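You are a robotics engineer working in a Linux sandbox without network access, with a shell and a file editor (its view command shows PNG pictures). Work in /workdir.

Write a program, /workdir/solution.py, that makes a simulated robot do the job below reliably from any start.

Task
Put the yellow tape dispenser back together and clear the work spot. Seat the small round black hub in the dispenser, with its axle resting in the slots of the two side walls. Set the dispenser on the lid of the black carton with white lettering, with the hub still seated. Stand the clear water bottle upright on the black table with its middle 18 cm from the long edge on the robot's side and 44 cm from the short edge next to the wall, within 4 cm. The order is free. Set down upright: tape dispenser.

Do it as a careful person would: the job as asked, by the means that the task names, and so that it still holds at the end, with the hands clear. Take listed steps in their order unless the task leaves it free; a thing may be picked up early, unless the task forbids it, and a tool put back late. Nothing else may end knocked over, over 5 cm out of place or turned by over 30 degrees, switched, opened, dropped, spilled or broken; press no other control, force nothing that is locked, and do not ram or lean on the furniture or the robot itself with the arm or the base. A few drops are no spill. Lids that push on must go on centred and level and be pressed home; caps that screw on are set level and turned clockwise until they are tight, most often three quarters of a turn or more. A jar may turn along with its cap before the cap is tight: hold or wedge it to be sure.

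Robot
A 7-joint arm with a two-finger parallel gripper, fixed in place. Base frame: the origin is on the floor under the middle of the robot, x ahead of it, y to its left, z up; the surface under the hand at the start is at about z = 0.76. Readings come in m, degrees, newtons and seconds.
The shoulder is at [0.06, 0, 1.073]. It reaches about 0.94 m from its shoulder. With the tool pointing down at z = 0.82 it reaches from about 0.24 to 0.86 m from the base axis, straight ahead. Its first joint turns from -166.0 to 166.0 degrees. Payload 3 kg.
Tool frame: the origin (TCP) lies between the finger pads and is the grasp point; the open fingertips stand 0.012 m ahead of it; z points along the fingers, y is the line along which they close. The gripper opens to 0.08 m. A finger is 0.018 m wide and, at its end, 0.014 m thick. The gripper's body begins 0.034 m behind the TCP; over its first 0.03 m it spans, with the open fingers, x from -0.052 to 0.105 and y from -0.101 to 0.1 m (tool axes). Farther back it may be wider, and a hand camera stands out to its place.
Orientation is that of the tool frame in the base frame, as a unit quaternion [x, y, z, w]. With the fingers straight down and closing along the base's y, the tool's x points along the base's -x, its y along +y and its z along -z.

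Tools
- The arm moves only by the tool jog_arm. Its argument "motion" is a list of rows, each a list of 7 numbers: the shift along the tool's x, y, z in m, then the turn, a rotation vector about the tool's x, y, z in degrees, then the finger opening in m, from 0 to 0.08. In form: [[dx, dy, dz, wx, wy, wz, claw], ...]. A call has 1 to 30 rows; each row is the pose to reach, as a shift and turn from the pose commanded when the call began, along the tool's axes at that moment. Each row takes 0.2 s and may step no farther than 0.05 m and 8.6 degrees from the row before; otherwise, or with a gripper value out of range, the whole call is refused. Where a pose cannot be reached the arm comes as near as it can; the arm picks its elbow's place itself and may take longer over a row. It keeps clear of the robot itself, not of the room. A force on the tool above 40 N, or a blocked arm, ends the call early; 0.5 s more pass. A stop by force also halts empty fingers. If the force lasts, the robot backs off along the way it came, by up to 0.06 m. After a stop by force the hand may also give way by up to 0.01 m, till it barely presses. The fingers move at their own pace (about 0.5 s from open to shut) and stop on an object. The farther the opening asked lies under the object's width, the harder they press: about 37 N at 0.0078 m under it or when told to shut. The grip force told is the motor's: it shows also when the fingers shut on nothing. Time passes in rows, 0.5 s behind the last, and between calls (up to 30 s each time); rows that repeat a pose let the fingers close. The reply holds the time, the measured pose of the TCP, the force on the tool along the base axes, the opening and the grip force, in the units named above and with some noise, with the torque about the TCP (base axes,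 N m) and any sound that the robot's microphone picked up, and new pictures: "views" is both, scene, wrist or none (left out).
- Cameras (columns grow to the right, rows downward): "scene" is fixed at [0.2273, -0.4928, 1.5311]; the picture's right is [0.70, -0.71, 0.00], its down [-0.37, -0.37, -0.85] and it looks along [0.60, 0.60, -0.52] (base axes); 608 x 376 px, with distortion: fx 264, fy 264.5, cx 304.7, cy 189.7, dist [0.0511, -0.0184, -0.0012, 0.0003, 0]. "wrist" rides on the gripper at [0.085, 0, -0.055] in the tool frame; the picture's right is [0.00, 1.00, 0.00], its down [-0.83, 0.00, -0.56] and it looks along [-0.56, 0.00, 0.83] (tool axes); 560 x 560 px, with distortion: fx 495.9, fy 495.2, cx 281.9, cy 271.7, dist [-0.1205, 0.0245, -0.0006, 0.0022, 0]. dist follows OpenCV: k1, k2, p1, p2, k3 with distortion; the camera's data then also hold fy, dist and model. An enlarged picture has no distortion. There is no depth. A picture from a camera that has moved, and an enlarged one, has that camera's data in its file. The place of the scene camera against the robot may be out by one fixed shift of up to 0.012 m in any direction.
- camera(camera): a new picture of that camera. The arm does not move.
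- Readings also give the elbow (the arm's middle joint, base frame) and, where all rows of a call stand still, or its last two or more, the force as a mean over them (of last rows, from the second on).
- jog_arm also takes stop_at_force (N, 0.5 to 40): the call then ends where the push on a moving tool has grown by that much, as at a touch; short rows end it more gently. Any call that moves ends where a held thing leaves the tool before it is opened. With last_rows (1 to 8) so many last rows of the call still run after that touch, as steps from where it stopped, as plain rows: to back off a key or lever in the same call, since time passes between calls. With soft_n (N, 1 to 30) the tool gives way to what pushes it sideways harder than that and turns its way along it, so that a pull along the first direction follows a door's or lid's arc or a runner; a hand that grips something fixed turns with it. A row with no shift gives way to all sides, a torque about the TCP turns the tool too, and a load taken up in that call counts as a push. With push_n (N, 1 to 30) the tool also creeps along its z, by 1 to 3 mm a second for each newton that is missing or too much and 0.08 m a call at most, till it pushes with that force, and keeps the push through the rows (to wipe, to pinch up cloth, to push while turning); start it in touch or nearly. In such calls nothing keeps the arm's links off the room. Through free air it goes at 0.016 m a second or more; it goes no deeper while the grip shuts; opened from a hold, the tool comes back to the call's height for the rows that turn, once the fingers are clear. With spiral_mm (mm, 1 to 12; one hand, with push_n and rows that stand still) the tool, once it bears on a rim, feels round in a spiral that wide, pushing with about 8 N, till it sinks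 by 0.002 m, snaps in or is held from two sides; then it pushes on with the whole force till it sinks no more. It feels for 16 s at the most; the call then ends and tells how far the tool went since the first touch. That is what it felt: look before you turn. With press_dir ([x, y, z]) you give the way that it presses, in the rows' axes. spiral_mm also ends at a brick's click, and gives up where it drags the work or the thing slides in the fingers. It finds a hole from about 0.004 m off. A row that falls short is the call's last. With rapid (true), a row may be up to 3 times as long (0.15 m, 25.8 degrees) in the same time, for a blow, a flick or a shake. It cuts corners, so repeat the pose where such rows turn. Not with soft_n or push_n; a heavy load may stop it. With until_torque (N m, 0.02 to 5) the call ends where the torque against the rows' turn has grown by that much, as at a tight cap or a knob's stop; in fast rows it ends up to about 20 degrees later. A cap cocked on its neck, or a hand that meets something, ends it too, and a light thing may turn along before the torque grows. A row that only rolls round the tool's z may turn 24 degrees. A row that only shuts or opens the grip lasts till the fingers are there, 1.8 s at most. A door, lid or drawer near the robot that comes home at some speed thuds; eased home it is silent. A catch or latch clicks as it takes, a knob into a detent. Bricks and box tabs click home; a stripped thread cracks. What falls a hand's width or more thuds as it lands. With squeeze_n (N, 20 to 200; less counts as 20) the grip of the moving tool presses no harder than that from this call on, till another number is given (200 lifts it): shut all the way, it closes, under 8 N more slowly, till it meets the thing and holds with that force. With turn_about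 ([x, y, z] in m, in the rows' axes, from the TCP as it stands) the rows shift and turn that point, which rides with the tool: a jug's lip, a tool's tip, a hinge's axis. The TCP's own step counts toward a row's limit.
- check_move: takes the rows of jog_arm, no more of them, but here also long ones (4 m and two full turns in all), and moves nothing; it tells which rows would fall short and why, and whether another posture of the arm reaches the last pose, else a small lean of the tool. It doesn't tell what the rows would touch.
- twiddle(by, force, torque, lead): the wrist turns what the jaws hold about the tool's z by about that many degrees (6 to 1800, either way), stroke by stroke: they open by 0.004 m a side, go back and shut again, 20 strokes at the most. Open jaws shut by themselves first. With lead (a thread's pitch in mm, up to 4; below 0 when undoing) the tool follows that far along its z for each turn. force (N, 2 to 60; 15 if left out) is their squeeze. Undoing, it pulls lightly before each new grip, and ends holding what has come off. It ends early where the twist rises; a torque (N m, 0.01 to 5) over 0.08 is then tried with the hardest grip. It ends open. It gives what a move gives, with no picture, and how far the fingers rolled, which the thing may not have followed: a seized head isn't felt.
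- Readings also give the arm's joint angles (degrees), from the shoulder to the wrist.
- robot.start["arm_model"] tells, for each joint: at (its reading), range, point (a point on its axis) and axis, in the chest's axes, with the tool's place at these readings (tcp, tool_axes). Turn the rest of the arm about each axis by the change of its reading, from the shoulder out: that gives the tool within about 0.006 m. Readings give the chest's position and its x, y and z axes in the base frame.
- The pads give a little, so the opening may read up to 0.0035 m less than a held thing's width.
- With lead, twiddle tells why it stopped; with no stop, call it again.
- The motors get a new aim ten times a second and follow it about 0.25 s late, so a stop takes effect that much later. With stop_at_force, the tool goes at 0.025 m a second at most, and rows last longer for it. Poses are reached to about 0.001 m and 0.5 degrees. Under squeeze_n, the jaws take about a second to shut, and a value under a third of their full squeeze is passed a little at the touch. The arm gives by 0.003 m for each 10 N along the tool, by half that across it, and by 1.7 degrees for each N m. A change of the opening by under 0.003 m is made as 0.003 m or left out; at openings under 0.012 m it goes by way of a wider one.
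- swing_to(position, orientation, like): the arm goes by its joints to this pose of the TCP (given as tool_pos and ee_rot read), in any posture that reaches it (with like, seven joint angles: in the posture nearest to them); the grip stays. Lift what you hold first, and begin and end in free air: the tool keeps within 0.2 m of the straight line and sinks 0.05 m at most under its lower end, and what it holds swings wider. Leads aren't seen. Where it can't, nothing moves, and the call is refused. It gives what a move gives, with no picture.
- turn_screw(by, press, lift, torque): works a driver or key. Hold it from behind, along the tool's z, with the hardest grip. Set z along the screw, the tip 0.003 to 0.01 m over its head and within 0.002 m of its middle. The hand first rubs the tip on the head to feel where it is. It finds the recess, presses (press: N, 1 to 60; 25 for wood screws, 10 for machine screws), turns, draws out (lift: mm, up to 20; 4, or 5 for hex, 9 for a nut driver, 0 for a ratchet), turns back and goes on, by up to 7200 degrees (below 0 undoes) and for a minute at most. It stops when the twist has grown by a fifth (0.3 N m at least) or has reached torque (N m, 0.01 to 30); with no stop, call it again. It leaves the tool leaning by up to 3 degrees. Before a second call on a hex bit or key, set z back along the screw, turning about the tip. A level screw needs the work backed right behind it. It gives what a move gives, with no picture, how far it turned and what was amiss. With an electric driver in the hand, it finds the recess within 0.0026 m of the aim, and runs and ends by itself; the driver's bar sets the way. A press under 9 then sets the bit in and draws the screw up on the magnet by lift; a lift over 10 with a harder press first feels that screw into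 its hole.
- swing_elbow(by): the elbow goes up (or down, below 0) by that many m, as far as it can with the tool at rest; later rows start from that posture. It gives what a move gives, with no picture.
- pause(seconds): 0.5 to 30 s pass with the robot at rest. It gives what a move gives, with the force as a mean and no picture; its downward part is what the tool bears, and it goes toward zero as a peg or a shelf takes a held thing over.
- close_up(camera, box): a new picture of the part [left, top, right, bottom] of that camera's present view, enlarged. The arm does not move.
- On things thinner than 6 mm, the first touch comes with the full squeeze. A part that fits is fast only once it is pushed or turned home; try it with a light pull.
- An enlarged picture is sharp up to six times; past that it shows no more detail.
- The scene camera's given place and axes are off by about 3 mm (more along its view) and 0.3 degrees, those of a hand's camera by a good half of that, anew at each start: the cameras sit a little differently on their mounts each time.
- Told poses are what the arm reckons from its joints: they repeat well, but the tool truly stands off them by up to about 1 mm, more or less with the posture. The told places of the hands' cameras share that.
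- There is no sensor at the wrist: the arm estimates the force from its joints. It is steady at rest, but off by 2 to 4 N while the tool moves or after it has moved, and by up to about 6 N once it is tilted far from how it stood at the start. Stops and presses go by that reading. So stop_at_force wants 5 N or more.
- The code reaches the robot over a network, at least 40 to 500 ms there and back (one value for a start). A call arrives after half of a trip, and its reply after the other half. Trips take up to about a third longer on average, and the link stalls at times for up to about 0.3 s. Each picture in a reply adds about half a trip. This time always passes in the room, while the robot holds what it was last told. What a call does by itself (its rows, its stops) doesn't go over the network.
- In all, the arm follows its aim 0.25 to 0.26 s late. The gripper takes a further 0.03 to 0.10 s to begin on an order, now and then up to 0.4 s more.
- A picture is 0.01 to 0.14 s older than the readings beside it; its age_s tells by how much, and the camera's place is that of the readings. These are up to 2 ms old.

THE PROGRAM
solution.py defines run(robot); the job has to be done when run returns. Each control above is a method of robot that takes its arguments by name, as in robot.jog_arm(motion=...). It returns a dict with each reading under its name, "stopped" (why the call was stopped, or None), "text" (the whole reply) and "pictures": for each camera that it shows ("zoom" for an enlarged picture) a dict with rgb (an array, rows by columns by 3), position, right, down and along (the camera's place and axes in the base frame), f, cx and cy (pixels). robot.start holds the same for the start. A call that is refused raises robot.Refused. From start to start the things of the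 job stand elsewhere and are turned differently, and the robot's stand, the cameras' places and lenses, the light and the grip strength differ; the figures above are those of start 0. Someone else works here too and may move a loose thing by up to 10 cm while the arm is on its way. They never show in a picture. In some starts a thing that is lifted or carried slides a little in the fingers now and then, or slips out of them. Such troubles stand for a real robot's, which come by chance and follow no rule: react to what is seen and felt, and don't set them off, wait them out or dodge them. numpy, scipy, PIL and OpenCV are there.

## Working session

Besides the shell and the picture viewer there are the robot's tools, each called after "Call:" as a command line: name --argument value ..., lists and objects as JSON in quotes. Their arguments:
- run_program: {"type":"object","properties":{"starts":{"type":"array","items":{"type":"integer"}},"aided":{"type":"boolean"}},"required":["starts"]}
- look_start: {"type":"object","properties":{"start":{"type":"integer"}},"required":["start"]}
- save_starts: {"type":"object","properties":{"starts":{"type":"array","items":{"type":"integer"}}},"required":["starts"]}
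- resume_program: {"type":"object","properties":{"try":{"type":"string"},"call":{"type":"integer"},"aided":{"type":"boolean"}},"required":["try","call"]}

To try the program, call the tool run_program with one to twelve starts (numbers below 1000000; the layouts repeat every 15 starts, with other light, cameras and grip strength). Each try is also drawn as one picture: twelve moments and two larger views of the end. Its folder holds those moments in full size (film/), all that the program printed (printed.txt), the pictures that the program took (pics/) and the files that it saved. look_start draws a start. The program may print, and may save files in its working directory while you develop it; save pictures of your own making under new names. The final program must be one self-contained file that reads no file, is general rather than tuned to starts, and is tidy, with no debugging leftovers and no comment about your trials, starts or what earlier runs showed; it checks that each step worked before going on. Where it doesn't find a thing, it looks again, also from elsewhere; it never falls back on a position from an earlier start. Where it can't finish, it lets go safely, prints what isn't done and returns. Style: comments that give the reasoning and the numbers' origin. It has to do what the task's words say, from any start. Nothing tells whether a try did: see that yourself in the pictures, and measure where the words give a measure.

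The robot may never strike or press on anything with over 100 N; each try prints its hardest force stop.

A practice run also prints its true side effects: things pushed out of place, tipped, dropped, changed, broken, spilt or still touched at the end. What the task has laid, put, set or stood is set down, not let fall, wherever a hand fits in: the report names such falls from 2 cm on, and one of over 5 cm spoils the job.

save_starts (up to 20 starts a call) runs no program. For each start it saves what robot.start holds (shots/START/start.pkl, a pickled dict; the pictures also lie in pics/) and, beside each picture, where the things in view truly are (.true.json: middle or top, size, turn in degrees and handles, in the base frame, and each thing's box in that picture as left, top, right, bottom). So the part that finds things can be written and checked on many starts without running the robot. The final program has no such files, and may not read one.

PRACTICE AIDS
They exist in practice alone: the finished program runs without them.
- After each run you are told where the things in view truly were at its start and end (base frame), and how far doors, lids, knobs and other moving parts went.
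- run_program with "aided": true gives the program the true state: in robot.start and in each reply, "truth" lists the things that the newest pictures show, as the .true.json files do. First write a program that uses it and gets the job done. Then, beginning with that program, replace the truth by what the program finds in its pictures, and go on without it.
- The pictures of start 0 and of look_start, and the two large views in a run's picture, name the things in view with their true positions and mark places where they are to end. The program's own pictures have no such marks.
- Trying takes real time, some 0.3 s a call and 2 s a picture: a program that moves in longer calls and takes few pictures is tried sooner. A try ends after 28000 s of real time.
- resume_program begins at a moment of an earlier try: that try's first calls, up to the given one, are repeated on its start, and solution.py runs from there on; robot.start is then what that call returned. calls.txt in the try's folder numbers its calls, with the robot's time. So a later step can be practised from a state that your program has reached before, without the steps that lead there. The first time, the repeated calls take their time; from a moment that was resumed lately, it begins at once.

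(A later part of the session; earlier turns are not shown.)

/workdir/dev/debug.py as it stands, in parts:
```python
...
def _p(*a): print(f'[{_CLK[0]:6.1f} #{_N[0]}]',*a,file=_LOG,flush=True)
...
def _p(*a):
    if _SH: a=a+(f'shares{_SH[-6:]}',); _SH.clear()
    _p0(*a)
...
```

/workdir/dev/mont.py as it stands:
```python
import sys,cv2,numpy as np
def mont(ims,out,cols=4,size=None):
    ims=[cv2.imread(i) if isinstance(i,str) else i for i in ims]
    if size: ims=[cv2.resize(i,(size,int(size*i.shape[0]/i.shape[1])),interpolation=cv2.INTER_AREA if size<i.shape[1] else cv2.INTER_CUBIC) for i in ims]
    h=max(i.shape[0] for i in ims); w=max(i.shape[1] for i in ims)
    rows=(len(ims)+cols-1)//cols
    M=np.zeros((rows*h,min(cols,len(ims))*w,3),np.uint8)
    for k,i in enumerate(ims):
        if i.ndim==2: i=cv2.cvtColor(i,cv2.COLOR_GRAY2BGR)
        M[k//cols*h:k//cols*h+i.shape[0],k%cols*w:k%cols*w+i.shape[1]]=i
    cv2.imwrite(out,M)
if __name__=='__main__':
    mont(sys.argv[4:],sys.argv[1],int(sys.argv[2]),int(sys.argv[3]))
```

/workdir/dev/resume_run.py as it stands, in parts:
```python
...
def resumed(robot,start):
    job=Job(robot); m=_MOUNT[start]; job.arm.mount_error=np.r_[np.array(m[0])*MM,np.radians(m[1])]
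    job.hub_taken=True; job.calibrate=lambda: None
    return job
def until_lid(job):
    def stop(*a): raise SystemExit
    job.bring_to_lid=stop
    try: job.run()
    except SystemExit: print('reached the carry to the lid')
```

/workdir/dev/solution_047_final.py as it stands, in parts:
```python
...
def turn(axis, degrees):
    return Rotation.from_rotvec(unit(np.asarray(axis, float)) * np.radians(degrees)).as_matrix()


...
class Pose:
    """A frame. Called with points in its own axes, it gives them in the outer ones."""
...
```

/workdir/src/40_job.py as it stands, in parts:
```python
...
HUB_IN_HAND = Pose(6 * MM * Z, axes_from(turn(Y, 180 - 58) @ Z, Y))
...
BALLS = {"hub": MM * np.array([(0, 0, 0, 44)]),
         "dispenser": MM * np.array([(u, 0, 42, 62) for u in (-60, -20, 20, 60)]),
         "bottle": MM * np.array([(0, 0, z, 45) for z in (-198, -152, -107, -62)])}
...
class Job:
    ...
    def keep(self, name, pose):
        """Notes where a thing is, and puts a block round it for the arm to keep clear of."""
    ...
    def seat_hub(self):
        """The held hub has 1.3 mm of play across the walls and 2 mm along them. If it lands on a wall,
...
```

```bash
cd /workdir; cat dev/debug.py; echo -----; cat dev/resume_run.py; echo -----; cat dev/inject.py; echo -----; cat dev/inject3.py; echo ----; ls runs | tail -30
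```

```text
# ======== dev only ========
import time as _t, traceback as _tb
np.set_printoptions(suppress=True,linewidth=200)
_CAP=650; _TRUTH={}; _CLK=[0]; _N=[0]
def _s(x):
    if isinstance(x,Pose): return f'{(x.at*1000).round(1)} az{bearing(x.x):.1f} zt{angle(x.z,Z):.1f}@{bearing(x.z):.0f}'
    if isinstance(x,np.ndarray): return str((x*1000).round(1))
    if isinstance(x,float): return f'{x:.3f}'
    if isinstance(x,tuple): return '('+', '.join(_s(y) for y in x)+')'
    return str(x)[:40]
_LOG=open('log.txt','w'); _TR=open('trace.txt','w')
def _p(*a): print(f'[{_CLK[0]:6.1f} #{_N[0]}]',*a,file=_LOG,flush=True)
_note=Arm.note
def note(self,reply):
    _CLK[0]=reply.get('clock',0); _N[0]+=reply is not self.robot.start
    for t in reply.get('truth') or []:
        o=_TRUTH.get(t['name']); _TRUTH[t['name']]=t
        c=lambda t: np.array(t.get('centre',t.get('top',[0,0,0])))
        if o and np.linalg.norm(c(o)-c(t))>0.012 and not any(w in t['name'] for w in ('crumb','scrap','seat','cap','fondant','petal')) and not (self.load_width and t['name'] in ('tape hub','tape dispenser','water bottle')): _p('   (moved',t['name'],c(o),'->',c(t),t.get('yaw'),t.get('tilt'),')')
    print(f"{_N[0]} {_CLK[0]:.1f} p{reply['tool_pos']} r{reply['ee_rot']} q{np.round(reply['joint angles']).astype(int).tolist()} gap {reply['finger_gap']} {reply['grasp_force']} F{reply['ft_force']} T{reply['ft_torque']}",file=_TR,flush=True)
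    if reply.get('stopped'): _p('   stopped:',reply['stopped'][:110],reply['ft_force'],reply['finger_gap'])
    if reply.get('sound'): _p('   sound:',reply['sound'])
    if _N[0]>_CAP: raise SystemExit('call cap')
    return _note(self,reply)
Arm.note=note
def _wrap(cls,name,truth=None,enter=False):
    f=getattr(cls,name)
    def g(self,*a,**k):
        if enter: _p('>',name)
        r=f(self,*a,**k); t=_TRUTH.get(truth); arm=self if cls is Arm else self.arm
        _p(' ',name,_s(r),(f"| true {t.get('centre',t.get('top'))} {t.get('yaw')} {t.get('tilt')}" if t else ''),(f'| q{arm.joints.round().astype(int)} gap {arm.gap} F{arm.force} z {arm.tool.at[2]:.4f}' if cls is Arm else ''))
        return r
    setattr(cls,name,g)
for n,t in dict(find_lid='carton top',find_dispenser='tape dispenser',find_hub='tape hub',find_bottle='water bottle',find_hub_in_dispenser='tape hub',hub_in_hand=None,aim_at_slots='tape dispenser',approach=None).items(): _wrap(Job,n,t)
for n in ('survey','calibrate','bring_to_work_spot','bring_to_lid','take_hub','seat_hub','move_bottle','recover'): _wrap(Job,n,None,True)
for n in ('feel','clasp'): _wrap(Arm,n)
_sunk=Job.sunk
def sunk(self,last=[0]):
    r=_sunk(self)
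    if abs(r-last[0])>0.0015 and r>0.001: _p('   sunk',round(r*1e3,1),'z',self.arm.tool.at.round(3))
    last[0]=r; return r
Job.sunk=sunk
_refit=refit
def refit(model,picture,pose):
    r=_refit(model,picture,pose); _p('  refit',model.__name__,_s(r)); return r
_fit=fit
def fit(model,guess,pictures,loose,reaches,*a):
    r=_fit(model,guess,pictures,loose,reaches,*a); _SH.append(round(float(r[1]),2)); return r
_SH=[]
_p0=_p
def _p(*a):
    if _SH: a=a+(f'shares{_SH[-6:]}',); _SH.clear()
    _p0(*a)
_si=Setback.__init__
def _init(self,*a): _p('!! SETBACK',*a); _si(self,*a)
Setback.__init__=_init
_run=Job.run
def _jobrun(self):
    try: _run(self)
    except BaseException: _p(_tb.format_exc()); raise
    finally: _p('end mount',(self.arm.mount_error[:3]*1e3).round(2),np.degrees(self.arm.mount_error[3:]).round(2),'goal',self.bottle_goal)
Job.run=_jobrun
_rh=refit_hub
def refit_hub(picture,pose):
    r=_rh(picture,pose); t=_TRUTH.get('tape hub'); _p('  refit_hub',_s(r),t and (t['centre'],t['tilt'])); return r
-----
_MOUNT={121:([1.55,1.05,0.89],[-0.1,-0.11,-0.06]),124:([-0.71,0.07,0.63],[0.08,-0.08,0.06])}
def resumed(robot,start):
    job=Job(robot); m=_MOUNT[start]; job.arm.mount_error=np.r_[np.array(m[0])*MM,np.radians(m[1])]
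    job.hub_taken=True; job.calibrate=lambda: None
    return job
def until_lid(job):
    def stop(*a): raise SystemExit
    job.bring_to_lid=stop
    try: job.run()
    except SystemExit: print('reached the carry to the lid')
-----
_DISP={0:(.795,-.095),1:(.843,.099),2:(.948,-.049),3:(.648,-.637),4:(.891,-.069),5:(.876,.024),6:(.873,.135),7:(.894,.193),8:(.85,.151),9:(.909,-.08),10:(.896,.192),11:(.521,-.618),12:(.898,-.059),13:(.843,.169),14:(.877,.022)}
def _layout(robot):
    c=[t for t in robot.start['truth'] if t['name']=='tape dispenser'][0]['centre']
    h=[t for t in robot.start['truth'] if t['name']=='tape hub'][0]['centre']
    k=min(_DISP,key=lambda k:np.linalg.norm(np.subtract(_DISP[k],c[:2])))
    return k
def hub_trouble(job,tilt,drop,shift=(0,0,0)):
    take=job.take_hub; done=[]
    def take_hub(grip):
        take(grip)
        if done: return
        done.append(1); arm=job.arm; at=job.way_back[0].at+shift
        if tilt is None: arm.glide(arm.tool.shifted((drop-0.08)*Z))
        else:
            best=None
            for az in range(0,360,20):
                axle=heading(az); hub=Pose(np.r_[at[:2],TABLE_Z+0.0375+drop],turn(np.cross(axle,Z),tilt)@axes_from(axle,np.cross(axle,Z)))
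                tool=hub@Pose(HUB_IN_HAND.at,axes_from(HUB_IN_HAND.z,Y)).inverse(); c=job.room.reach(tool)[1]
                if best is None or c<best[0]: best=c,tool
            arm.travel(best[1].shifted(0.08*Z)); arm.glide(best[1],step=0.01)
        arm.rest(); _p('INJECT hub',tilt,drop); arm.load,arm.load_width=NO_LOAD,None; arm.jog([arm.tool]*4,[0.08]*4); arm.rest()
        if drop<0.03: arm.glide(backed(arm.tool,0.07))
        raise Setback('injected')
    job.take_hub=take_hub
def bottle_trouble(job,tilt,az,share):
    convey=job.convey; done=[]
    def c(path):
        if done or job.held[0]!='bottle': return convey(path)
        done.append(1); arm=job.arm; convey(path[:max(1,int(len(path)*share))])
        cap=arm.tool@job.held[1]; foot=Pose(cap(-Bottle.TO_FOOT*Z))
        tool=foot.shifted(-0.015*Z*(tilt>0))@Pose(np.zeros(3),turn(np.cross(Z,heading(az)),tilt))@foot.inverse()@arm.tool
        arm.glide(tool); arm.rest(); _p('INJECT bottle',tilt,az); arm.load,arm.load_width=NO_LOAD,None; arm.jog([arm.tool]*4,[0.08]*4); arm.rest(); arm.glide(backed(arm.tool,0.07))
        raise Setback('injected')
    job.convey=c
def run(robot):
    job=Job(robot); k=_layout(robot); _p('layout',k)
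    H={0:(0,0.002),1:(-25,0.004),2:(25,0.004),4:(None,0.06),6:(None,0.14),7:(0,0.05),8:(-15,0.03),9:(0,0.002)}
    B={0:(25,-90,1),1:(25,0,1),2:(25,-135,0.5),4:(0,0,0.5),6:(25,180,0.6),7:(25,-60,0.4),8:(25,45,0.9),9:(25,-100,0.1)}
    hub_trouble(job,*H[k]); bottle_trouble(job,*B[k]); job.run()
-----
def run(robot):
    job=Job(robot); arm=job.arm; arm.glide(arm.tool.shifted(0.1*Z)); job.survey(); b=job.find_bottle()
    start = Pose(b.at, axes_from(b.z * [1, 1, 0], Z))
    grip=min((cap_grip(90,c) for c in (1,-1)),key=lambda g:job.room.reach(start@g,['bottle'])[1])
    b=job.approach("bottle", lambda pose: Pose(pose.at, start.axes) @ grip, partial(refit, Bottle))
    arm.clasp(20,0.026,0.035); t0=arm.tool
    for a in range(15,91,15):
        L=Bottle.TO_FOOT
        arm.glide(t0.shifted(L*(np.cos(np.radians(a))-1)*start.z+(L*np.sin(np.radians(a))-0.025*a/90)*Z),step=0.012); arm.rest(); arm.look()
        t=_TRUTH['water bottle']; _p('ARC',a,arm.tool.at.round(3),t.get('centre'),t.get('tilt'),arm.gap,arm.force)
    arm.glide(arm.tool.shifted(0.04*Z)); arm.rest(); arm.look(); t=_TRUTH['water bottle']; _p('TOP',arm.tool.at.round(3),t.get('centre'),t.get('tilt'),arm.gap,arm.force)
----
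046_start4
046_start5
046_start9
047_start120
047_start121
047_start122
047_start123
047_start124
047_start125
047_start126
047_start127
047_start128
047_start129
047_start130
047_start131
048_start121
048_start124
048_start127
049_start124
050_start124
051_start124
052_start124
053_start124
054_start121
055_start121
056_start121
057_start121
058_start121
059_start121
060_start121
```

```bash
cd /workdir; diff src_bak_047/40_job.py src/40_job.py; diff src_bak_047/20_vision.py src/20_vision.py; diff src_bak_047/30_arm.py src/30_arm.py; nproc; free -g
```

```text
29a30,31
> # One that lies level is so low that the hand clears the table only at 45 degrees, and 8 mm farther up the rim.
> LEVEL_HUB_IN_HAND = Pose(MM * np.array([-4, 0, 12.5]), axes_from(turn(Y, 180 - 45) @ Z, Y))
32c34
< def insertion(dispenser, side, held=HUB_IN_HAND):
---
> def insertion(dispenser, side, held):
89c91
<     return match_hub(picture, [pose], shifts_within(6, 6, 0), slack(xy=3 * MM, z=MM, tilt=2, yaw=2), 0.65)
---
>     return match_hub(picture, [pose], shifts_within(18, 18, 0), slack(xy=3 * MM, z=MM, tilt=2, yaw=2), 0.65)
388c390
<     def insertion_side(self, dispenser):
---
>     def insertion_side(self, dispenser, held=HUB_IN_HAND):
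390c392
<         return min((max(self.room.reach(insertion(dispenser, side).shifted(shift), ["dispenser", "hub"])[1]
---
>         return min((max(self.room.reach(insertion(dispenser, side, held).shifted(shift), ["dispenser", "hub"])[1]
492,495c494,496
<         """The best grip on the hub from either face, in its frame; None if the hand has no room.
<         The blocks named in skip are the ones that the fingers have to enter."""
<         def cost(grip):
<             tool = self.hub @ grip
---
>         """The best grip on the hub from either face, as the hub's pose, turned to suit, and its pose in
>         the tool; None if the hand has no room. The fingers have to enter the blocks named in skip."""
>         def cost(tool):
500,503c501,508
<         grips = [Pose(np.zeros(3), turn(X, face) @ turn(Z, a)) @ HUB_IN_HAND.inverse()
<                  for face, a in product((0, 180), range(0, 360, 10))]
<         grip = min((grip for grip in grips if (self.hub @ grip).z[2] < -0.3), key=cost)
<         return grip if np.isfinite(cost(grip)) else None
---
>         turned = [self.hub @ Pose(np.zeros(3), turn(X, face) @ turn(Z, a))
>                   for face, a in product((0, 180), range(0, 360, 10))]
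>         for held in (HUB_IN_HAND, LEVEL_HUB_IN_HAND):
>             tools = [hub @ held.inverse() for hub in turned]
>             costs = [cost(tool) if tool.z[2] < -0.3 else np.inf for tool in tools]
>             if np.isfinite(min(costs)):
>                 return turned[np.argmin(costs)], held
>         return None
505,506c510,512
<     def take_hub(self, grip):
<         hub = self.approach("hub", lambda pose: pose @ grip, refit_hub)
---
>     def take_hub(self, hub, held):
>         self.hub = hub
>         hub = self.approach("hub", lambda pose: pose @ held.inverse(), refit_hub)
513,514c519,521
<         guesses = [picture.tool @ Pose(HUB_IN_HAND.at, turn(Y, a) @ HUB_IN_HAND.axes) for a in range(-20, 21, 5)]
<         shifts = shifts_within(15, 0, 15) @ picture.tool.axes.T
---
>         _, last = self.held
>         guesses = [picture.tool @ Pose(last.at, turn(Y, a) @ last.axes) for a in range(-20, 21, 5)]
>         shifts = shifts_within(21, 0, 21) @ picture.tool.axes.T
518,522c525,526
<         held = picture.tool.inverse() @ hub
<         # Farther off than this along the axle, a finger meets a wall before the axle is in the slots.
<         if abs(held.at @ held.z - HUB_IN_HAND.at @ HUB_IN_HAND.z) > 6 * MM:
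<             raise Setback("the hub has slid too far in the fingers")
<         return held
---
>         self.held = "hub", picture.tool.inverse() @ hub
>         return self.held[1]
529c533
<             tool = insertion(self.dispenser, side).shifted(shift)
---
>             tool = insertion(self.dispenser, side, self.held[1]).shifted(shift)
544,545c548,550
<         inside the slots, even if a finger has met a wall."""
<         side, _ = self.insertion_side(self.dispenser)
---
>         inside the slots. Where the hub sits out of place along its axle, a slanting finger meets a wall
>         sooner; the walls then guide it the rest of the way, and it is taken and set down once more."""
>         side, _ = self.insertion_side(self.dispenser, self.held[1])
547a553
>             out = abs(self.held[1].at @ self.held[1].z - HUB_IN_HAND.at @ HUB_IN_HAND.z)
552c558
<                 self.arm.feel(aim.shifted(-4 * MM * Z), 7, near=9 * MM)
---
>                 self.arm.feel(aim.shifted(-4 * MM * Z), 7, near=max(9 * MM, 2 * out))
554c560
<                 if stop < 11.5 * MM:
---
>                 if stop < max(11.5 * MM, 2 * out):
556a563,564
>                     if stop > 15 * MM:
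>                         self.fallen.add("hub")
634c642
<             self.take_hub(grip)
---
>             self.take_hub(*grip)
244,245c244,245
<     # Lying, it rests on one end of the axle and on the rim.
<     LYING_HEIGHT, LYING_TILT = 21.2 * MM, 12.8
---
>     # Lying, it rests on one end of the axle and on the rim. After a fall it may also lie level, and lower.
>     LYING_HEIGHT, LYING_TILT, LEVEL_HEIGHT = 21.2 * MM, 12.8, 6 * MM
323a324
>     guesses.append(Pose(np.r_[place[:2], TABLE_Z + Hub.LEVEL_HEIGHT]))
337c338
<     rests on the walls' tops, 9 to 18 mm higher."""
---
>     rests on the walls' tops, 9 to 18 mm higher. Either way no yellow shows through its upper half."""
342,344c343,347
<     fits = [face_fits(face, picture, guesses, shifts @ dispenser.axes.T, slack(MM, MM, 2, 2))
<             for face in (RINGED_FACE, PLAIN_FACE) for guesses, shifts in searches]
<     return best_of(sum(fits, []), 0.6)
---
>     upper_half = MM * grid((-12, 0, 12), [0], (14, 22, 30)).reshape(-1, 3) @ dispenser.axes.T
>     fits = [(hub, share) for face, (guesses, shifts) in product((RINGED_FACE, PLAIN_FACE), searches)
>             for hub, share, _ in face_fits(face, picture, guesses, shifts @ dispenser.axes.T, slack(MM, MM, 2, 2))
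>             if picture.sample(picture.hidden, hub.at + upper_half)[1].mean() > 0.8]
>     return best_of(fits, 0.6)
2
               total        used        free      shared  buff/cache   available
Mem:               3           0           3           0           0           3
Swap:              0           0           0
```

```bash
cd /workdir; sed -n 78,106p runs/047_start121/calls.txt | cut -c1-260; cat runs/047_start121/printed.txt; echo; cat runs/048_start121/log.txt | head -50 | cut -c1-220
```

```text
78 121.8 s pause
79 122.7 s jog_arm
80 123.8 s pause
81 124.7 s jog_arm
82 128.1 s jog_arm
83 129.3 s pause
84 131.5 s jog_arm
85 132.7 s pause
86 134.8 s jog_arm
87 136.6 s swing_to
88 138.7 s swing_to
89 141.0 s swing_to
90 141.8 s jog_arm
91 143.5 s jog_arm
92 145.8 s swing_to
93 147.9 s swing_to
94 149.7 s swing_to
95 150.8 s jog_arm
96 151.9 s pause
97 153.9 s jog_arm
98 155.1 s pause
99 156.3 s jog_arm
100 157.5 s pause
101 158.8 s jog_arm
102 160.2 s jog_arm
103 161.5 s jog_arm
104 163.7 s swing_to
105 166.1 s swing_to
106 167.0 s jog_arm
Setback: what was held has slipped out of the fingers
Setback: the hub has slid too far in the fingers
Setback: the hub is no longer where it was
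Setback: the hub is no longer where it was
Setback: the hub is no longer where it was
Setback: the hub is no longer where it was
Not done: the dispenser does not stand on the lid with its hub seated.

[   0.0 #0] > survey
[  25.9 #18]   find_lid [ 720.5  494.8 1033.6] az-0.2 zt0.0@132 | true [0.719, 0.498, 1.034] 90.0 None  shares[0.84, 0.3, 0.43, 0.86, 0.84, 0.74]
[  25.9 #18]   survey None  
[  25.9 #18] > calibrate
[  30.4 #20]   find_hub [ 564.9 -117.4  781.1] az-1.5 zt13.6@30 | true [0.565, -0.115, 0.781] 120.0 13  shares[0.93, 0.93, 0.92]
[  44.9 #28]   calibrate None   shares[0.93, 0.98, 0.97, 0.97, 0.96, 0.96]
[  52.3 #31]   find_dispenser [841.2  97.8 759.8] az-173.3 zt0.0@-63 | true [0.842, 0.099, 0.811] -83.0 0  shares[0.59, 0.89, 0.4, 0.68, 0.08]
[  55.3 #33]   find_hub [ 564.  -115.2  781.1] az-0.7 zt13.5@30 | true [0.565, -0.115, 0.781] 120.0 13  shares[0.96, 0.95, 0.96]
[  55.3 #33] > bring_to_work_spot
[  64.9 #38]   refit Dispenser [841.1  98.7 759.8] az-173.3 zt0.0@-99 shares[0.93]
[  66.9 #40]   refit Dispenser [841.   98.7 759.9] az-173.3 zt0.0@-135 shares[1.0]
[  75.7 #46]   feel False  | q[   7   60    0   64    0   56 -180] gap 0.0801 F[ 1.2 -1.3  2.1] z 0.8120
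[  75.7 #46]   approach [841.1  98.7 759.9] az-173.3 zt0.0@-135  
[  78.9 #48]   clasp None  | q[   7   60    0   64    0   56 -179] gap 0.0668 F[ 1.  -0.9  1.6] z 0.8120
[  95.5 #58]    stopped: stopped in row 15: the force on the tool changed by as much as was asked; the commanded pose now lies on the r [0.2, 0.1, -4.6] 0.0668
[  96.6 #59]   feel True  | q[ -22   30  -12  120   12   31 -188] gap 0.0668 F[-0.6  0.7 -3.4] z 0.8119
[ 102.0 #62]   bring_to_work_spot None  
[ 108.9 #65]   find_dispenser [ 556.5 -336.   760.3] az146.3 zt0.0@105 | true [0.559, -0.335, 0.811] -124.0 0  shares[0.96, 0.67, 0.9, 0.39, 0.11]
[ 112.8 #67]   find_hub [ 564.2 -115.5  781.1] az-0.7 zt13.5@30 | true [0.565, -0.115, 0.781] 120.0 13  shares[0.96, 0.95, 0.96]
[ 112.8 #67] > take_hub
[ 129.4 #78]   feel False  | q[-20  26   4 134 129  29  17] gap 0.0788 F[-0.2 -2.5  1.3] z 0.7859 shares[0.93, 0.95]
[ 129.4 #78]   approach [ 564.8 -114.8  781.2] az-0.7 zt13.0@30  
[ 132.6 #80]   clasp None  | q[-20  26   4 134 129  29  17] gap 0.0738 F[-0.3 -2.5  1.5] z 0.7859
[ 134.7 #81]   take_hub None  
[ 134.7 #81] > seat_hub
[ 143.8 #85]   hub_in_hand [-1.7  0.8  5.5] az90.3 zt121.4@0   shares[0.98, 0.98, 0.98]
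[ 143.8 #85]   refit Dispenser [ 557.4 -336.1  759.7] az146.2 zt0.0@82 shares[0.93]
[ 146.8 #87]   hub_in_hand [-1.7  0.8  5.8] az90.3 zt121.8@0   shares[0.98, 0.98, 0.98]
[ 146.8 #87]   refit Dispenser [ 556.9 -336.1  759.7] az146.3 zt0.0@77 shares[0.97]
[ 146.8 #87]   aim_at_slots [ 584.  -357.6  835.9] az-123.4 zt148.2@57 | true [0.559, -0.335, 0.811] -124.0 0  shares[0.94]
[ 159.2 #95]    stopped: stopped in row 20: the force on the tool changed by as much as was asked; the commanded pose now lies on the r [3.5, 0.2, 2.6] 0.0738
[ 160.3 #96]   feel True  | q[ -51   37   11  103   33   50 -122] gap 0.0738 F[3.8 0.1 2.7] z 0.8373
[ 164.5 #99]   seat_hub None  
[ 169.9 #102]   find_dispenser [ 556.1 -337.3  760.1] az145.5 zt0.0@86 | true [0.558, -0.337, 0.811] -125.0 0  shares[0.92, 0.68, 0.92]
[ 175.7 #105]   find_hub_in_dispenser [-33.8  -0.3  74.2] az-89.7 zt89.3@91 | true [0.587, -0.355, 0.833] -34.0 90  shares[0.38, 0.32, 0.98, 0.54, 0.54, 0.29]
[ 182.7 #108]   find_lid [ 718.9  495.8 1033.1] az-0.1 zt0.0@130 | true [0.719, 0.498, 1.034] 90.0 None  shares[0.86, 0.32, 0.39, 0.88, 0.86, 0.88]
[ 182.7 #108] > bring_to_lid
[ 192.2 #113]   refit Dispenser [ 557.9 -337.7  760.2] az145.4 zt0.0@85 shares[0.99]
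[ 194.2 #115]   refit Dispenser [ 559.2 -338.   760.2] az145.5 zt0.0@103 shares[1.0]
[ 203.0 #121]   feel False  | q[ -34   29    0  128    0    7 -180] gap 0.0777 F[ 0.4 -1.6  1.8] z 0.8113
[ 203.0 #121]   approach [ 556.7 -336.4  760.2] az145.5 zt0.0@103  
[ 206.2 #123]   clasp None  | q[ -33   29   -1  128    0    7 -179] gap 0.0672 F[-0.7 -3.   0.4] z 0.8113
[ 228.0 #136]    stopped: stopped in row 14: the force on the tool changed by as much as was asked; the commanded pose now lies on the r [0.7, -2.4, -2.7] 0.0672
[ 229.2 #137]   feel True  | q[  20   46   29   58  -21   65 -180] gap 0.0672 F[ 2.6 -1.  -4.4] z 1.0853
[ 233.7 #140]   bring_to_lid None  
[ 240.5 #143]   find_dispenser [ 709.   495.7 1033. ] az-135.1 zt0.0@134 | true [0.709, 0.497, 1.085] -45.0 0  shares[0.89, 0.41, 0.18]
[ 244.1 #145]   find_hub_in_dispenser [-36.2  -0.5  72.8] az-89.8 zt89.8@90 | true [0.734, 0.52, 1.107] 46.0 90  shares[0.27, 0.33, 0.66, 0.39, 0.39, 0.23]
[ 247.4 #147]   find_bottle [721.7 310.  992.1] az0.0 zt0.0@165 | true [0.722, 0.311, 0.878] 38.0 0  shares[0.92, 0.12, 0.0, 0.04]
[ 247.4 #147] > move_bottle
[ 254.2 #151]   refit Bottle [721.2 310.6 991.9] az0.0 zt0.0@109 shares[1.0]
```

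```bash
cd /workdir; sed -n 122,142p runs/047_start124/calls.txt | cut -c1-260; cat runs/047_start124/printed.txt; ls runs/049_start124 runs/050_start124 runs/053_start124; tail -5 solution.py; cat runs/060_start121/log.txt | cut -c1-220
```

```text
122 182.1 s pause
123 182.8 s jog_arm
124 183.9 s pause
125 184.7 s jog_arm
126 185.7 s pause
127 186.6 s jog_arm
128 190.0 s jog_arm
129 191.1 s pause
130 193.0 s jog_arm
131 194.1 s pause
132 195.3 s jog_arm
133 196.6 s jog_arm
134 198.3 s jog_arm
135 200.5 s jog_arm
136 201.9 s jog_arm
137 202.8 s jog_arm
138 205.3 s swing_to
139 207.8 s swing_to
140 208.5 s jog_arm
141 210.4 s swing_to
142 212.0 s swing_to
Setback: what was held has slipped out of the fingers
Setback: the dispenser is not to be seen
Setback: the dispenser is not to be seen
Setback: the dispenser is not to be seen
Setback: the dispenser is not to be seen
Not done: the dispenser does not stand on the lid with its hub seated.
runs/049_start124:
calls.txt
film
film.png
pics
printed.txt
solution.py

runs/050_start124:
calls.txt
film
film.png
pics
printed.txt
solution.py

runs/053_start124:
calls.txt
film
film.png
log.txt
pics
printed.txt
solution.py
trace.txt
    job.bring_to_lid=stop
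    try: job.run()
    except SystemExit: print('reached the carry to the lid')
def run(robot):
    job=resumed(robot,121); job.arm.glide(job.arm.tool.shifted(0.1*Z)); until_lid(job)
[ 162.9 #1] > survey
[ 192.0 #20]   find_lid [ 718.5  495.9 1033.5] az-0.2 zt0.0@135 | true [0.719, 0.498, 1.034] 90.0 None  shares[0.85, 0.33, 0.38, 0.88, 0.86, 0.76]
[ 192.0 #20]   survey None  
[ 199.1 #23]   find_dispenser [ 633.5 -291.2  760. ] az156.7 zt0.0@96 | true [0.635, -0.29, 0.811] -113.0 0  shares[0.97, 0.97, 0.7, 0.69, 0.1]
[ 225.5 #35]   find_hub_in_dispenser None | true [0.572, -0.158, 0.766] 117.0 0  shares[0.38, 0.56, 0.37, 0.57, 0.57, 0.56]
[ 251.8 #48]   find_hub [ 580.4 -182.1  766. ] az-0.0 zt0.6@51 | true [0.581, -0.181, 0.766] 117.0 0  shares[0.44, 0.42, 0.49, 0.95, 0.75, 0.67]
[ 251.8 #48] > take_hub
[ 258.0 #53]   refit_hub [ 583.5 -186.2  766.6] az120.0 zt0.5@80 ([0.585, -0.186, 0.767], 0) shares[0.98]
[ 260.1 #55]   refit_hub [ 584.2 -185.9  767. ] az120.0 zt0.4@92 ([0.585, -0.186, 0.767], 0) shares[0.96]
[ 270.5 #63]    (moved tape hub [ 0.586 -0.187  0.766] -> [ 0.581 -0.186  0.781] 116.0 13 )
[ 271.7 #64]   feel False  | q[ -6  48  -5  93 -24  78 -27] gap 0.0801 F[-0.6 -0.6 -1. ] z 0.7788
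[ 271.7 #64]   approach [ 584.2 -185.9  767. ] az120.0 zt0.4@92  
[ 274.9 #66]   clasp None  | q[ -6  48  -5  93 -24  78 -27] gap 0.0763 F[ 0.  -0.8 -1.1] z 0.7788
[ 277.0 #67]   take_hub None  
[ 277.0 #67] > seat_hub
[ 283.1 #70]   hub_in_hand [6.6 0.8 4.9] az93.1 zt125.6@5   shares[0.79, 0.83, 0.84]
[ 283.1 #70]   refit Dispenser [ 633.7 -293.4  759.7] az157.3 zt0.0@97 shares[0.88]
[ 286.2 #72]   hub_in_hand [9.7 1.2 3.8] az95.1 zt126.6@8   shares[0.85, 0.99, 0.98]
[ 286.2 #72]   refit Dispenser [ 633.4 -292.6  759.6] az157.6 zt0.0@106 shares[0.98]
[ 286.2 #72]   aim_at_slots [ 668.2 -298.8  840.5] az-105.7 zt143.1@74 | true [0.635, -0.292, 0.811] -112.0 0  shares[0.92]
[ 298.1 #80]    stopped: stopped in row 17: the force on the tool changed by as much as was asked; the commanded pose now lies on the r [0.3, -1.0, 2.3] 0.0749
[ 300.4 #82]    stopped: stopped in row 3: the force on the tool changed by as much as was asked; the commanded pose now lies on the ro [-0.9, -2.4, 1.8] 0.0749
[ 301.6 #83]   feel True  | q[ -41   46    9   84   31   66 -126] gap 0.0749 F[-0.3 -2.3  1.5] z 0.8547
[ 302.9 #84]    (moved tape hub [ 0.666 -0.306  0.845] -> [ 0.665 -0.306  0.833] 157.0 90 )
[ 305.6 #86]   seat_hub None  
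[ 311.1 #89]   find_dispenser [ 633.2 -292.8  759.7] az157.9 zt0.0@77 | true [0.635, -0.292, 0.811] -112.0 0  shares[0.92, 0.92, 0.54, 0.49]
[ 316.9 #92]   find_hub_in_dispenser [-33.6   0.1  73.6] az89.7 zt90.5@89 | true [0.665, -0.306, 0.833] 157.0 90  shares[0.24, 0.42, 0.96, 0.51, 0.29, 0.5]
[ 323.9 #95]   find_lid [ 718.9  495.8 1033.2] az-0.1 zt0.0@135 | true [0.719, 0.498, 1.034] 90.0 None  shares[0.85, 0.32, 0.4, 0.86, 0.85, 0.84]
[ 323.9 #95] Traceback (most recent call last):
  File "solution.py", line 1697, in _jobrun
    try: _run(self)
         ~~~~^^^^^^
  File "solution.py", line 1625, in run
    dispenser_done = self.persist(self.work_on_dispenser, 14)
  File "solution.py", line 1611, in persist
    if work():
       ~~~~^^
  File "solution.py", line 1542, in work_on_dispenser
    self.bring_to_lid(*plan)
    ~~~~~~~~~~~~~~~~~^^^^^^^
  File "solution.py", line 1710, in stop
    def stop(*a): raise SystemExit
                  ^^^^^^^^^^^^^^^^
SystemExit

[ 323.9 #95] end mount [1.55 1.05 0.89] [-0.1  -0.11 -0.06] goal [0.40107235 0.15220372 0.76      ]
```

```bash
cd /workdir; cat dev/resume_run.py - <<'EOF' | dev/mk.sh
def run(robot):
    job=resumed(robot,121); arm=job.arm
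    job.keep('dispenser',Pose([0.634,-0.291,0.76],turn(Z,157)))
    arm.opening=0; arm.load_width=arm.gap; job.held=('hub',HUB_IN_HAND); job.way_back=None
    arm.load=np.c_[HUB_IN_HAND(BALLS['hub'][:,:3]),BALLS['hub'][:,3]]
    _p('gap',arm.gap)
    try: job.seat_hub()
    except Setback as s: print(s); return
    until_lid(job)
EOF
echo ok
```

```text
ok
```

Call:
resume_program --try "047_start121" --call 90 --aided true

```text
start 121: the program ran to its end; ended at 267 s after 81 calls; force stops 0; side effects: none; picture: runs/061_start121/film.png
truly, at the start (base frame, m): tape hub middle [0.565, -0.115, 0.781], turned 120.0 degrees; dispenser hub seat top [0.876, 0.103, 0.796], turned -83.0 degrees; tape dispenser middle [0.842, 0.099, 0.811], turned -83.0 degrees; carton top top [0.719, 0.498, 1.034], turned 90.0 degrees; water bottle middle [0.722, 0.311, 0.878], turned 38.0 degrees; black work table top [0.61, -0.237, 0.76], turned 90.0 degrees
truly, at the end (base frame, m): tape hub middle [0.666, -0.306, 0.833], turned -25.0 degrees; dispenser hub seat top [0.665, -0.306, 0.796], turned -115.0 degrees; tape dispenser middle [0.635, -0.292, 0.811], turned -115.0 degrees; carton top top [0.719, 0.498, 1.034], turned 90.0 degrees; water bottle middle [0.722, 0.311, 0.878], turned 38.0 degrees; bucket lid middle [0.406, 0.403, 1.038], turned 90.0 degrees; carton lid middle [0.719, 0.496, 1.033], turned to -0.0 degrees (shut 0.0, open 115.0); bottle cap middle [0.722, 0.311, 0.991], turned 38.0 degrees; berry filling pail lid middle [0.603, 0.502, 0.936], turned 82.0 degrees; decorating set carton middle [0.719, 0.498, 0.985], turned 90.0 degrees
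truly, parts that move: carton lid turns from 0 (shut) to 115 (open) degrees: -0 at the start, -0 to -0 on the way, -0 at the end
reached the carry to the lid
```

```bash
cd /workdir; cut -c1-220 runs/061_start121/log.txt | head -30
```

```text
[ 141.8 #0] gap 0.0735
[ 141.8 #0] > seat_hub
[ 143.6 #2]   hub_in_hand [-9.7  0.6 11.7] az90.0 zt115.5@-0   shares[0.97, 0.97, 0.97]
[ 143.6 #2]   refit Dispenser [ 634.2 -291.2  759.5] az156.5 zt0.0@-5 shares[0.92]
[ 146.6 #4]   hub_in_hand [-9.5  0.9 11.6] az89.9 zt115.8@-0   shares[0.98, 0.98, 0.98]
[ 146.6 #4]   refit Dispenser [ 634.1 -290.5  759.3] az156.5 zt0.0@-15 shares[0.97]
[ 146.6 #4]   aim_at_slots [ 660.7 -315.7  838.1] az-113.5 zt154.2@66 | true [0.635, -0.29, 0.811] -113.0 0  shares[0.93]
[ 158.1 #12]    stopped: stopped in row 16: the force on the tool changed by as much as was asked; the commanded pose now lies on the r [1.8, -0.8, 2.4] 0.0735
[ 160.6 #14]    stopped: stopped in row 3: the force on the tool changed by as much as was asked; the commanded pose now lies on the ro [-0.2, -0.4, 2.0] 0.0735
[ 161.7 #15]   feel True  | q[ -40   41    8   92   25   54 -116] gap 0.0735 F[ 2.  -0.1  2.7] z 0.8547
[ 163.0 #16]    (moved tape hub [ 0.667 -0.302  0.848] -> [ 0.667 -0.304  0.833] -24.0 90 )
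[ 165.5 #18]   seat_hub None  
[ 165.5 #18] > survey
[ 194.6 #37]   find_lid [ 718.7  495.6 1033.2] az-0.2 zt0.0@135 | true [0.719, 0.498, 1.034] 90.0 None  shares[0.85, 0.31, 0.44, 0.86, 0.85, 0.82]
[ 194.6 #37]   survey None  
[ 200.1 #40]   find_dispenser [ 633.3 -292.3  759.9] az155.7 zt0.0@71 | true [0.635, -0.292, 0.811] -114.0 0  shares[0.94, 0.94, 0.68]
[ 205.8 #43]   find_hub_in_dispenser [-33.7  -0.1  75.1] az90.1 zt90.7@90 | true [0.666, -0.304, 0.833] -24.0 90  shares[0.23, 0.41, 0.96, 0.26, 0.56, 0.44]
[ 205.8 #43] > take_hub
[ 210.1 #47]   refit_hub [ 665.7 -304.4  833.6] az155.2 zt90.8@-115 ([0.666, -0.304, 0.833], 90) shares[0.97]
[ 212.3 #49]   refit_hub [ 665.5 -304.5  833.3] az155.0 zt90.2@-115 ([0.666, -0.304, 0.833], 90) shares[0.89]
[ 224.0 #58]   feel False  | q[ -44   44   13   92   29   54 -118] gap 0.0801 F[ 1.6 -0.7  1.4] z 0.8379
[ 224.0 #58]   approach [ 665.5 -304.5  833.3] az155.0 zt90.2@-115  
[ 227.3 #60]   clasp None  | q[ -44   44   13   92   29   54 -118] gap 0.0742 F[ 1.4 -1.8  1.4] z 0.8383
[ 229.3 #61]   take_hub None  
[ 229.3 #61] > seat_hub
[ 232.1 #63]   hub_in_hand [0.1 0.5 7.1] az89.8 zt122.7@-0   shares[0.97, 0.97, 0.97]
[ 232.1 #63]   refit Dispenser [ 634.  -292.4  759.5] az155.6 zt0.0@51 shares[0.92]
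[ 235.3 #65]   hub_in_hand [-0.   0.9  6.9] az89.8 zt122.8@-0   shares[0.98, 0.98, 0.98]
[ 235.3 #65]   refit Dispenser [ 633.9 -291.7  759.5] az155.5 zt0.0@42 shares[0.99]
[ 235.3 #65]   aim_at_slots [ 664.1 -308.8  837.8] az-114.8 zt147.2@65 | true [0.635, -0.292, 0.811] -114.0 0  shares[0.93]
```

View /workdir/runs/061_start121/film.png

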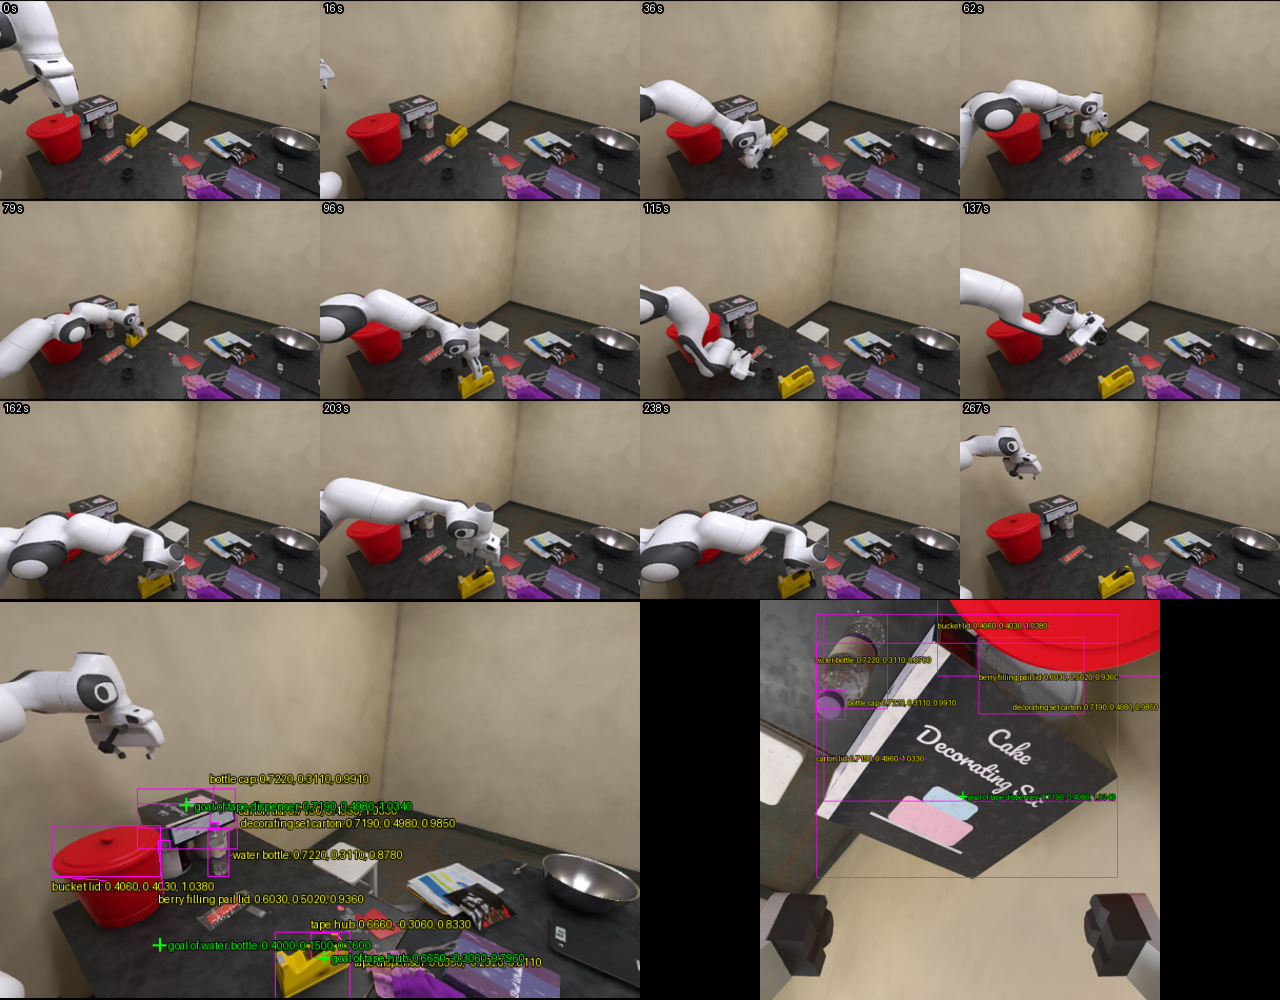

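```bash
cd /workdir; for r in 049 050 051 052 053; do echo == $r; ls runs/${r}_start124/pics | wc -l; cat runs/${r}_start124/printed.txt | cut -c1-400 | head -12; tail -12 runs/${r}_start124/solution.py | cut -c1-250; done; cat dev/slips.py | head -30; cat dev/pk.py; cat dev/t20.py
```

```text
== 049
2
clock: 198.3
tool_pos: [0.6207, -0.1295, 0.9436]
ee_rot: [0.966, -0.194, 0.172, 0.016]
ft_force: [-2.0, -1.5, 1.3]
ft_torque: [0.13, -0.09, 0.05]
finger_gap: 0.0
grasp_force: 19.8
joint angles: [-16.9, 9.1, 3.5, 135.2, -5.8, 15.9, -165.5]
elbow: [0.1871, -0.033, 1.3718]
joints allow a turn about the tool's z of: [330.0, -50.0]
chest position: [0.0001, 0.0, 1.0733]
chest axes: [[1.0, 0.0, 0.0], [0.0, 1.0, 0.0], [0.0, 0.0, 1.0]]
def run(robot):
    s = robot.start
    print(s.get("text", "")[:900])
    for t in s.get("truth") or []:
        if "tape" in t["name"]:
            print(t)
    r = robot.camera(camera="wrist")
    for t in r.get("truth") or []:
        if "tape" in t["name"]:
            print(t)
== 050
2
clock: 200.4
tool_pos: [0.6199, -0.1327, 0.9412]
ee_rot: [0.966, -0.193, 0.174, 0.016]
ft_force: [-1.4, -1.1, 0.5]
mean force: [-1.46, -1.31, 0.53]
ft_torque: [0.1, -0.12, 0.02]
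finger_gap: 0.0239
grasp_force: 0.2
joint angles: [-17.1, 9.4, 3.4, 135.3, -5.6, 15.3, -166.1]
elbow: [0.188, -0.0341, 1.371]
joints allow a turn about the tool's z of: [330.0, -80.0]
chest position: [0.0001, 0.0, 1.0733]
def run(robot):
    s = robot.start
    print(s.get("text", "")[:900])
    for t in s.get("truth") or []:
        if "tape" in t["name"]:
            print(t)
    r = robot.camera(camera="wrist")
    for t in r.get("truth") or []:
        if "tape" in t["name"]:
            print(t)
== 051
2
clock: 196.6
tool_pos: [0.6032, -0.2174, 0.8852]
ee_rot: [0.96, -0.22, 0.172, 0.033]
ft_force: [-1.6, -0.2, -9.7]
ft_torque: [-0.1, -0.28, 0.01]
finger_gap: 0.067
grasp_force: 25.2
joint angles: [-22.8, 18.0, 0.5, 133.6, -4.2, 8.2, -172.3]
elbow: [0.2231, -0.067, 1.3478]
joints allow a turn about the tool's z of: [340.0, -80.0]
chest position: [0.0003, -0.0001, 1.0733]
chest axes: [[1.0, 0.0, -0.0002], [0.0, 1.0, 0.0001], [0.0002, -0.0001, 1.0]]
def run(robot):
    s = robot.start
    print(s.get("text", "")[:900])
    for t in s.get("truth") or []:
        if "tape" in t["name"]:
            print(t)
    r = robot.camera(camera="wrist")
    for t in r.get("truth") or []:
        if "tape" in t["name"]:
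            print(t)
== 052
170
Setback: the hub is not to be seen
Setback: the hub is not to be seen
Setback: the hub is not to be seen
Setback: the hub is not to be seen
Not done: the dispenser does not stand on the lid with its hub seated.
Not done: the bottle does not stand at its place.
def _p(*a):
    if _SH: a=a+(f'shares{_SH[-6:]}',); _SH.clear()
    _p0(*a)
_si=Setback.__init__
def _init(self,*a): _p('!! SETBACK',*a); _si(self,*a)
Setback.__init__=_init
_run=Job.run
def _jobrun(self):
    try: _run(self)
    except BaseException: _p(_tb.format_exc()); raise
    finally: _p('end mount',(self.arm.mount_error[:3]*1e3).round(2),np.degrees(self.arm.mount_error[3:]).round(2),'goal',self.bottle_goal)
Job.run=_jobrun
== 053
50
Setback: what was held has slipped out of the fingers
_run=Job.run
def _jobrun(self):
    try: _run(self)
    except BaseException: _p(_tb.format_exc()); raise
    finally: _p('end mount',(self.arm.mount_error[:3]*1e3).round(2),np.degrees(self.arm.mount_error[3:]).round(2),'goal',self.bottle_goal)
Job.run=_jobrun
def run(robot):
    job=Job(robot); arm=job.arm
    arm.mount_error=np.r_[np.array([-0.71,0.07,0.63])*MM,np.radians([0.08,-0.08,0.06])]
    arm.glide(arm.tool.shifted(0.1*Z))
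    job.hub_taken=True; job.calibrate=lambda: None
    job.run()
import glob,re,os
rows=[];n=0;cnt={}
for d in sorted(glob.glob('runs/0[2-9]*')):
    f=d+'/log.txt'
    if not os.path.exists(f): continue
    L=open(f).read().splitlines()
    if any('INJECT' in l for l in L): continue
    tr={}
    if os.path.exists(d+'/trace.txt'):
        for l in open(d+'/trace.txt'):
            tr[int(l.split()[0])]=l
    n+=1; phase=None
    for i,l in enumerate(L):
        m=re.search(r'> (\w+)',l)
        if m and '] >' in l:
            if m.group(1)!='recover': phase=m.group(1); cnt[phase]=cnt.get(phase,0)+1
        if 'SETBACK' in l and ('slip' in l or 'slid' in l):
            k=int(re.search(r'#(\d+)',l).group(1))
            p=re.search(r'p(\[.*?\])',tr.get(k,'p[]')).group(1)
            g=[re.search(r'gap (\S+ \S+)',tr[j]).group(1) for j in (k-2,k-1,k) if j in tr]
            print(d[5:],phase,l.split('SETBACK')[1][:34],p,g)
print(n,cnt)
import sys,pickle
from mont import mont
mont([pickle.load(open(f,'rb'))['pic']['rgb'][...,::-1].copy() for f in sys.argv[3:]],'v/m.png',int(sys.argv[1]),int(sys.argv[2]))
from lib import *
mount=np.r_[np.array([1.55,1.05,0.89])*MM,np.radians([-0.1,-0.11,-0.06])]
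for n in (83,131,150,168,185):
    p=load_png(f'/workdir/runs/047_start121/pics/{n:03d}_wrist.png',mount=mount)
    for disc in dark_discs([p],np.array([.57,-.15,.76]),0.2)[:2]:
        t=time.time(); h=spot_lying_hub(p,disc); print(n,disc.round(3),show(h),round(time.time()-t,2))
```

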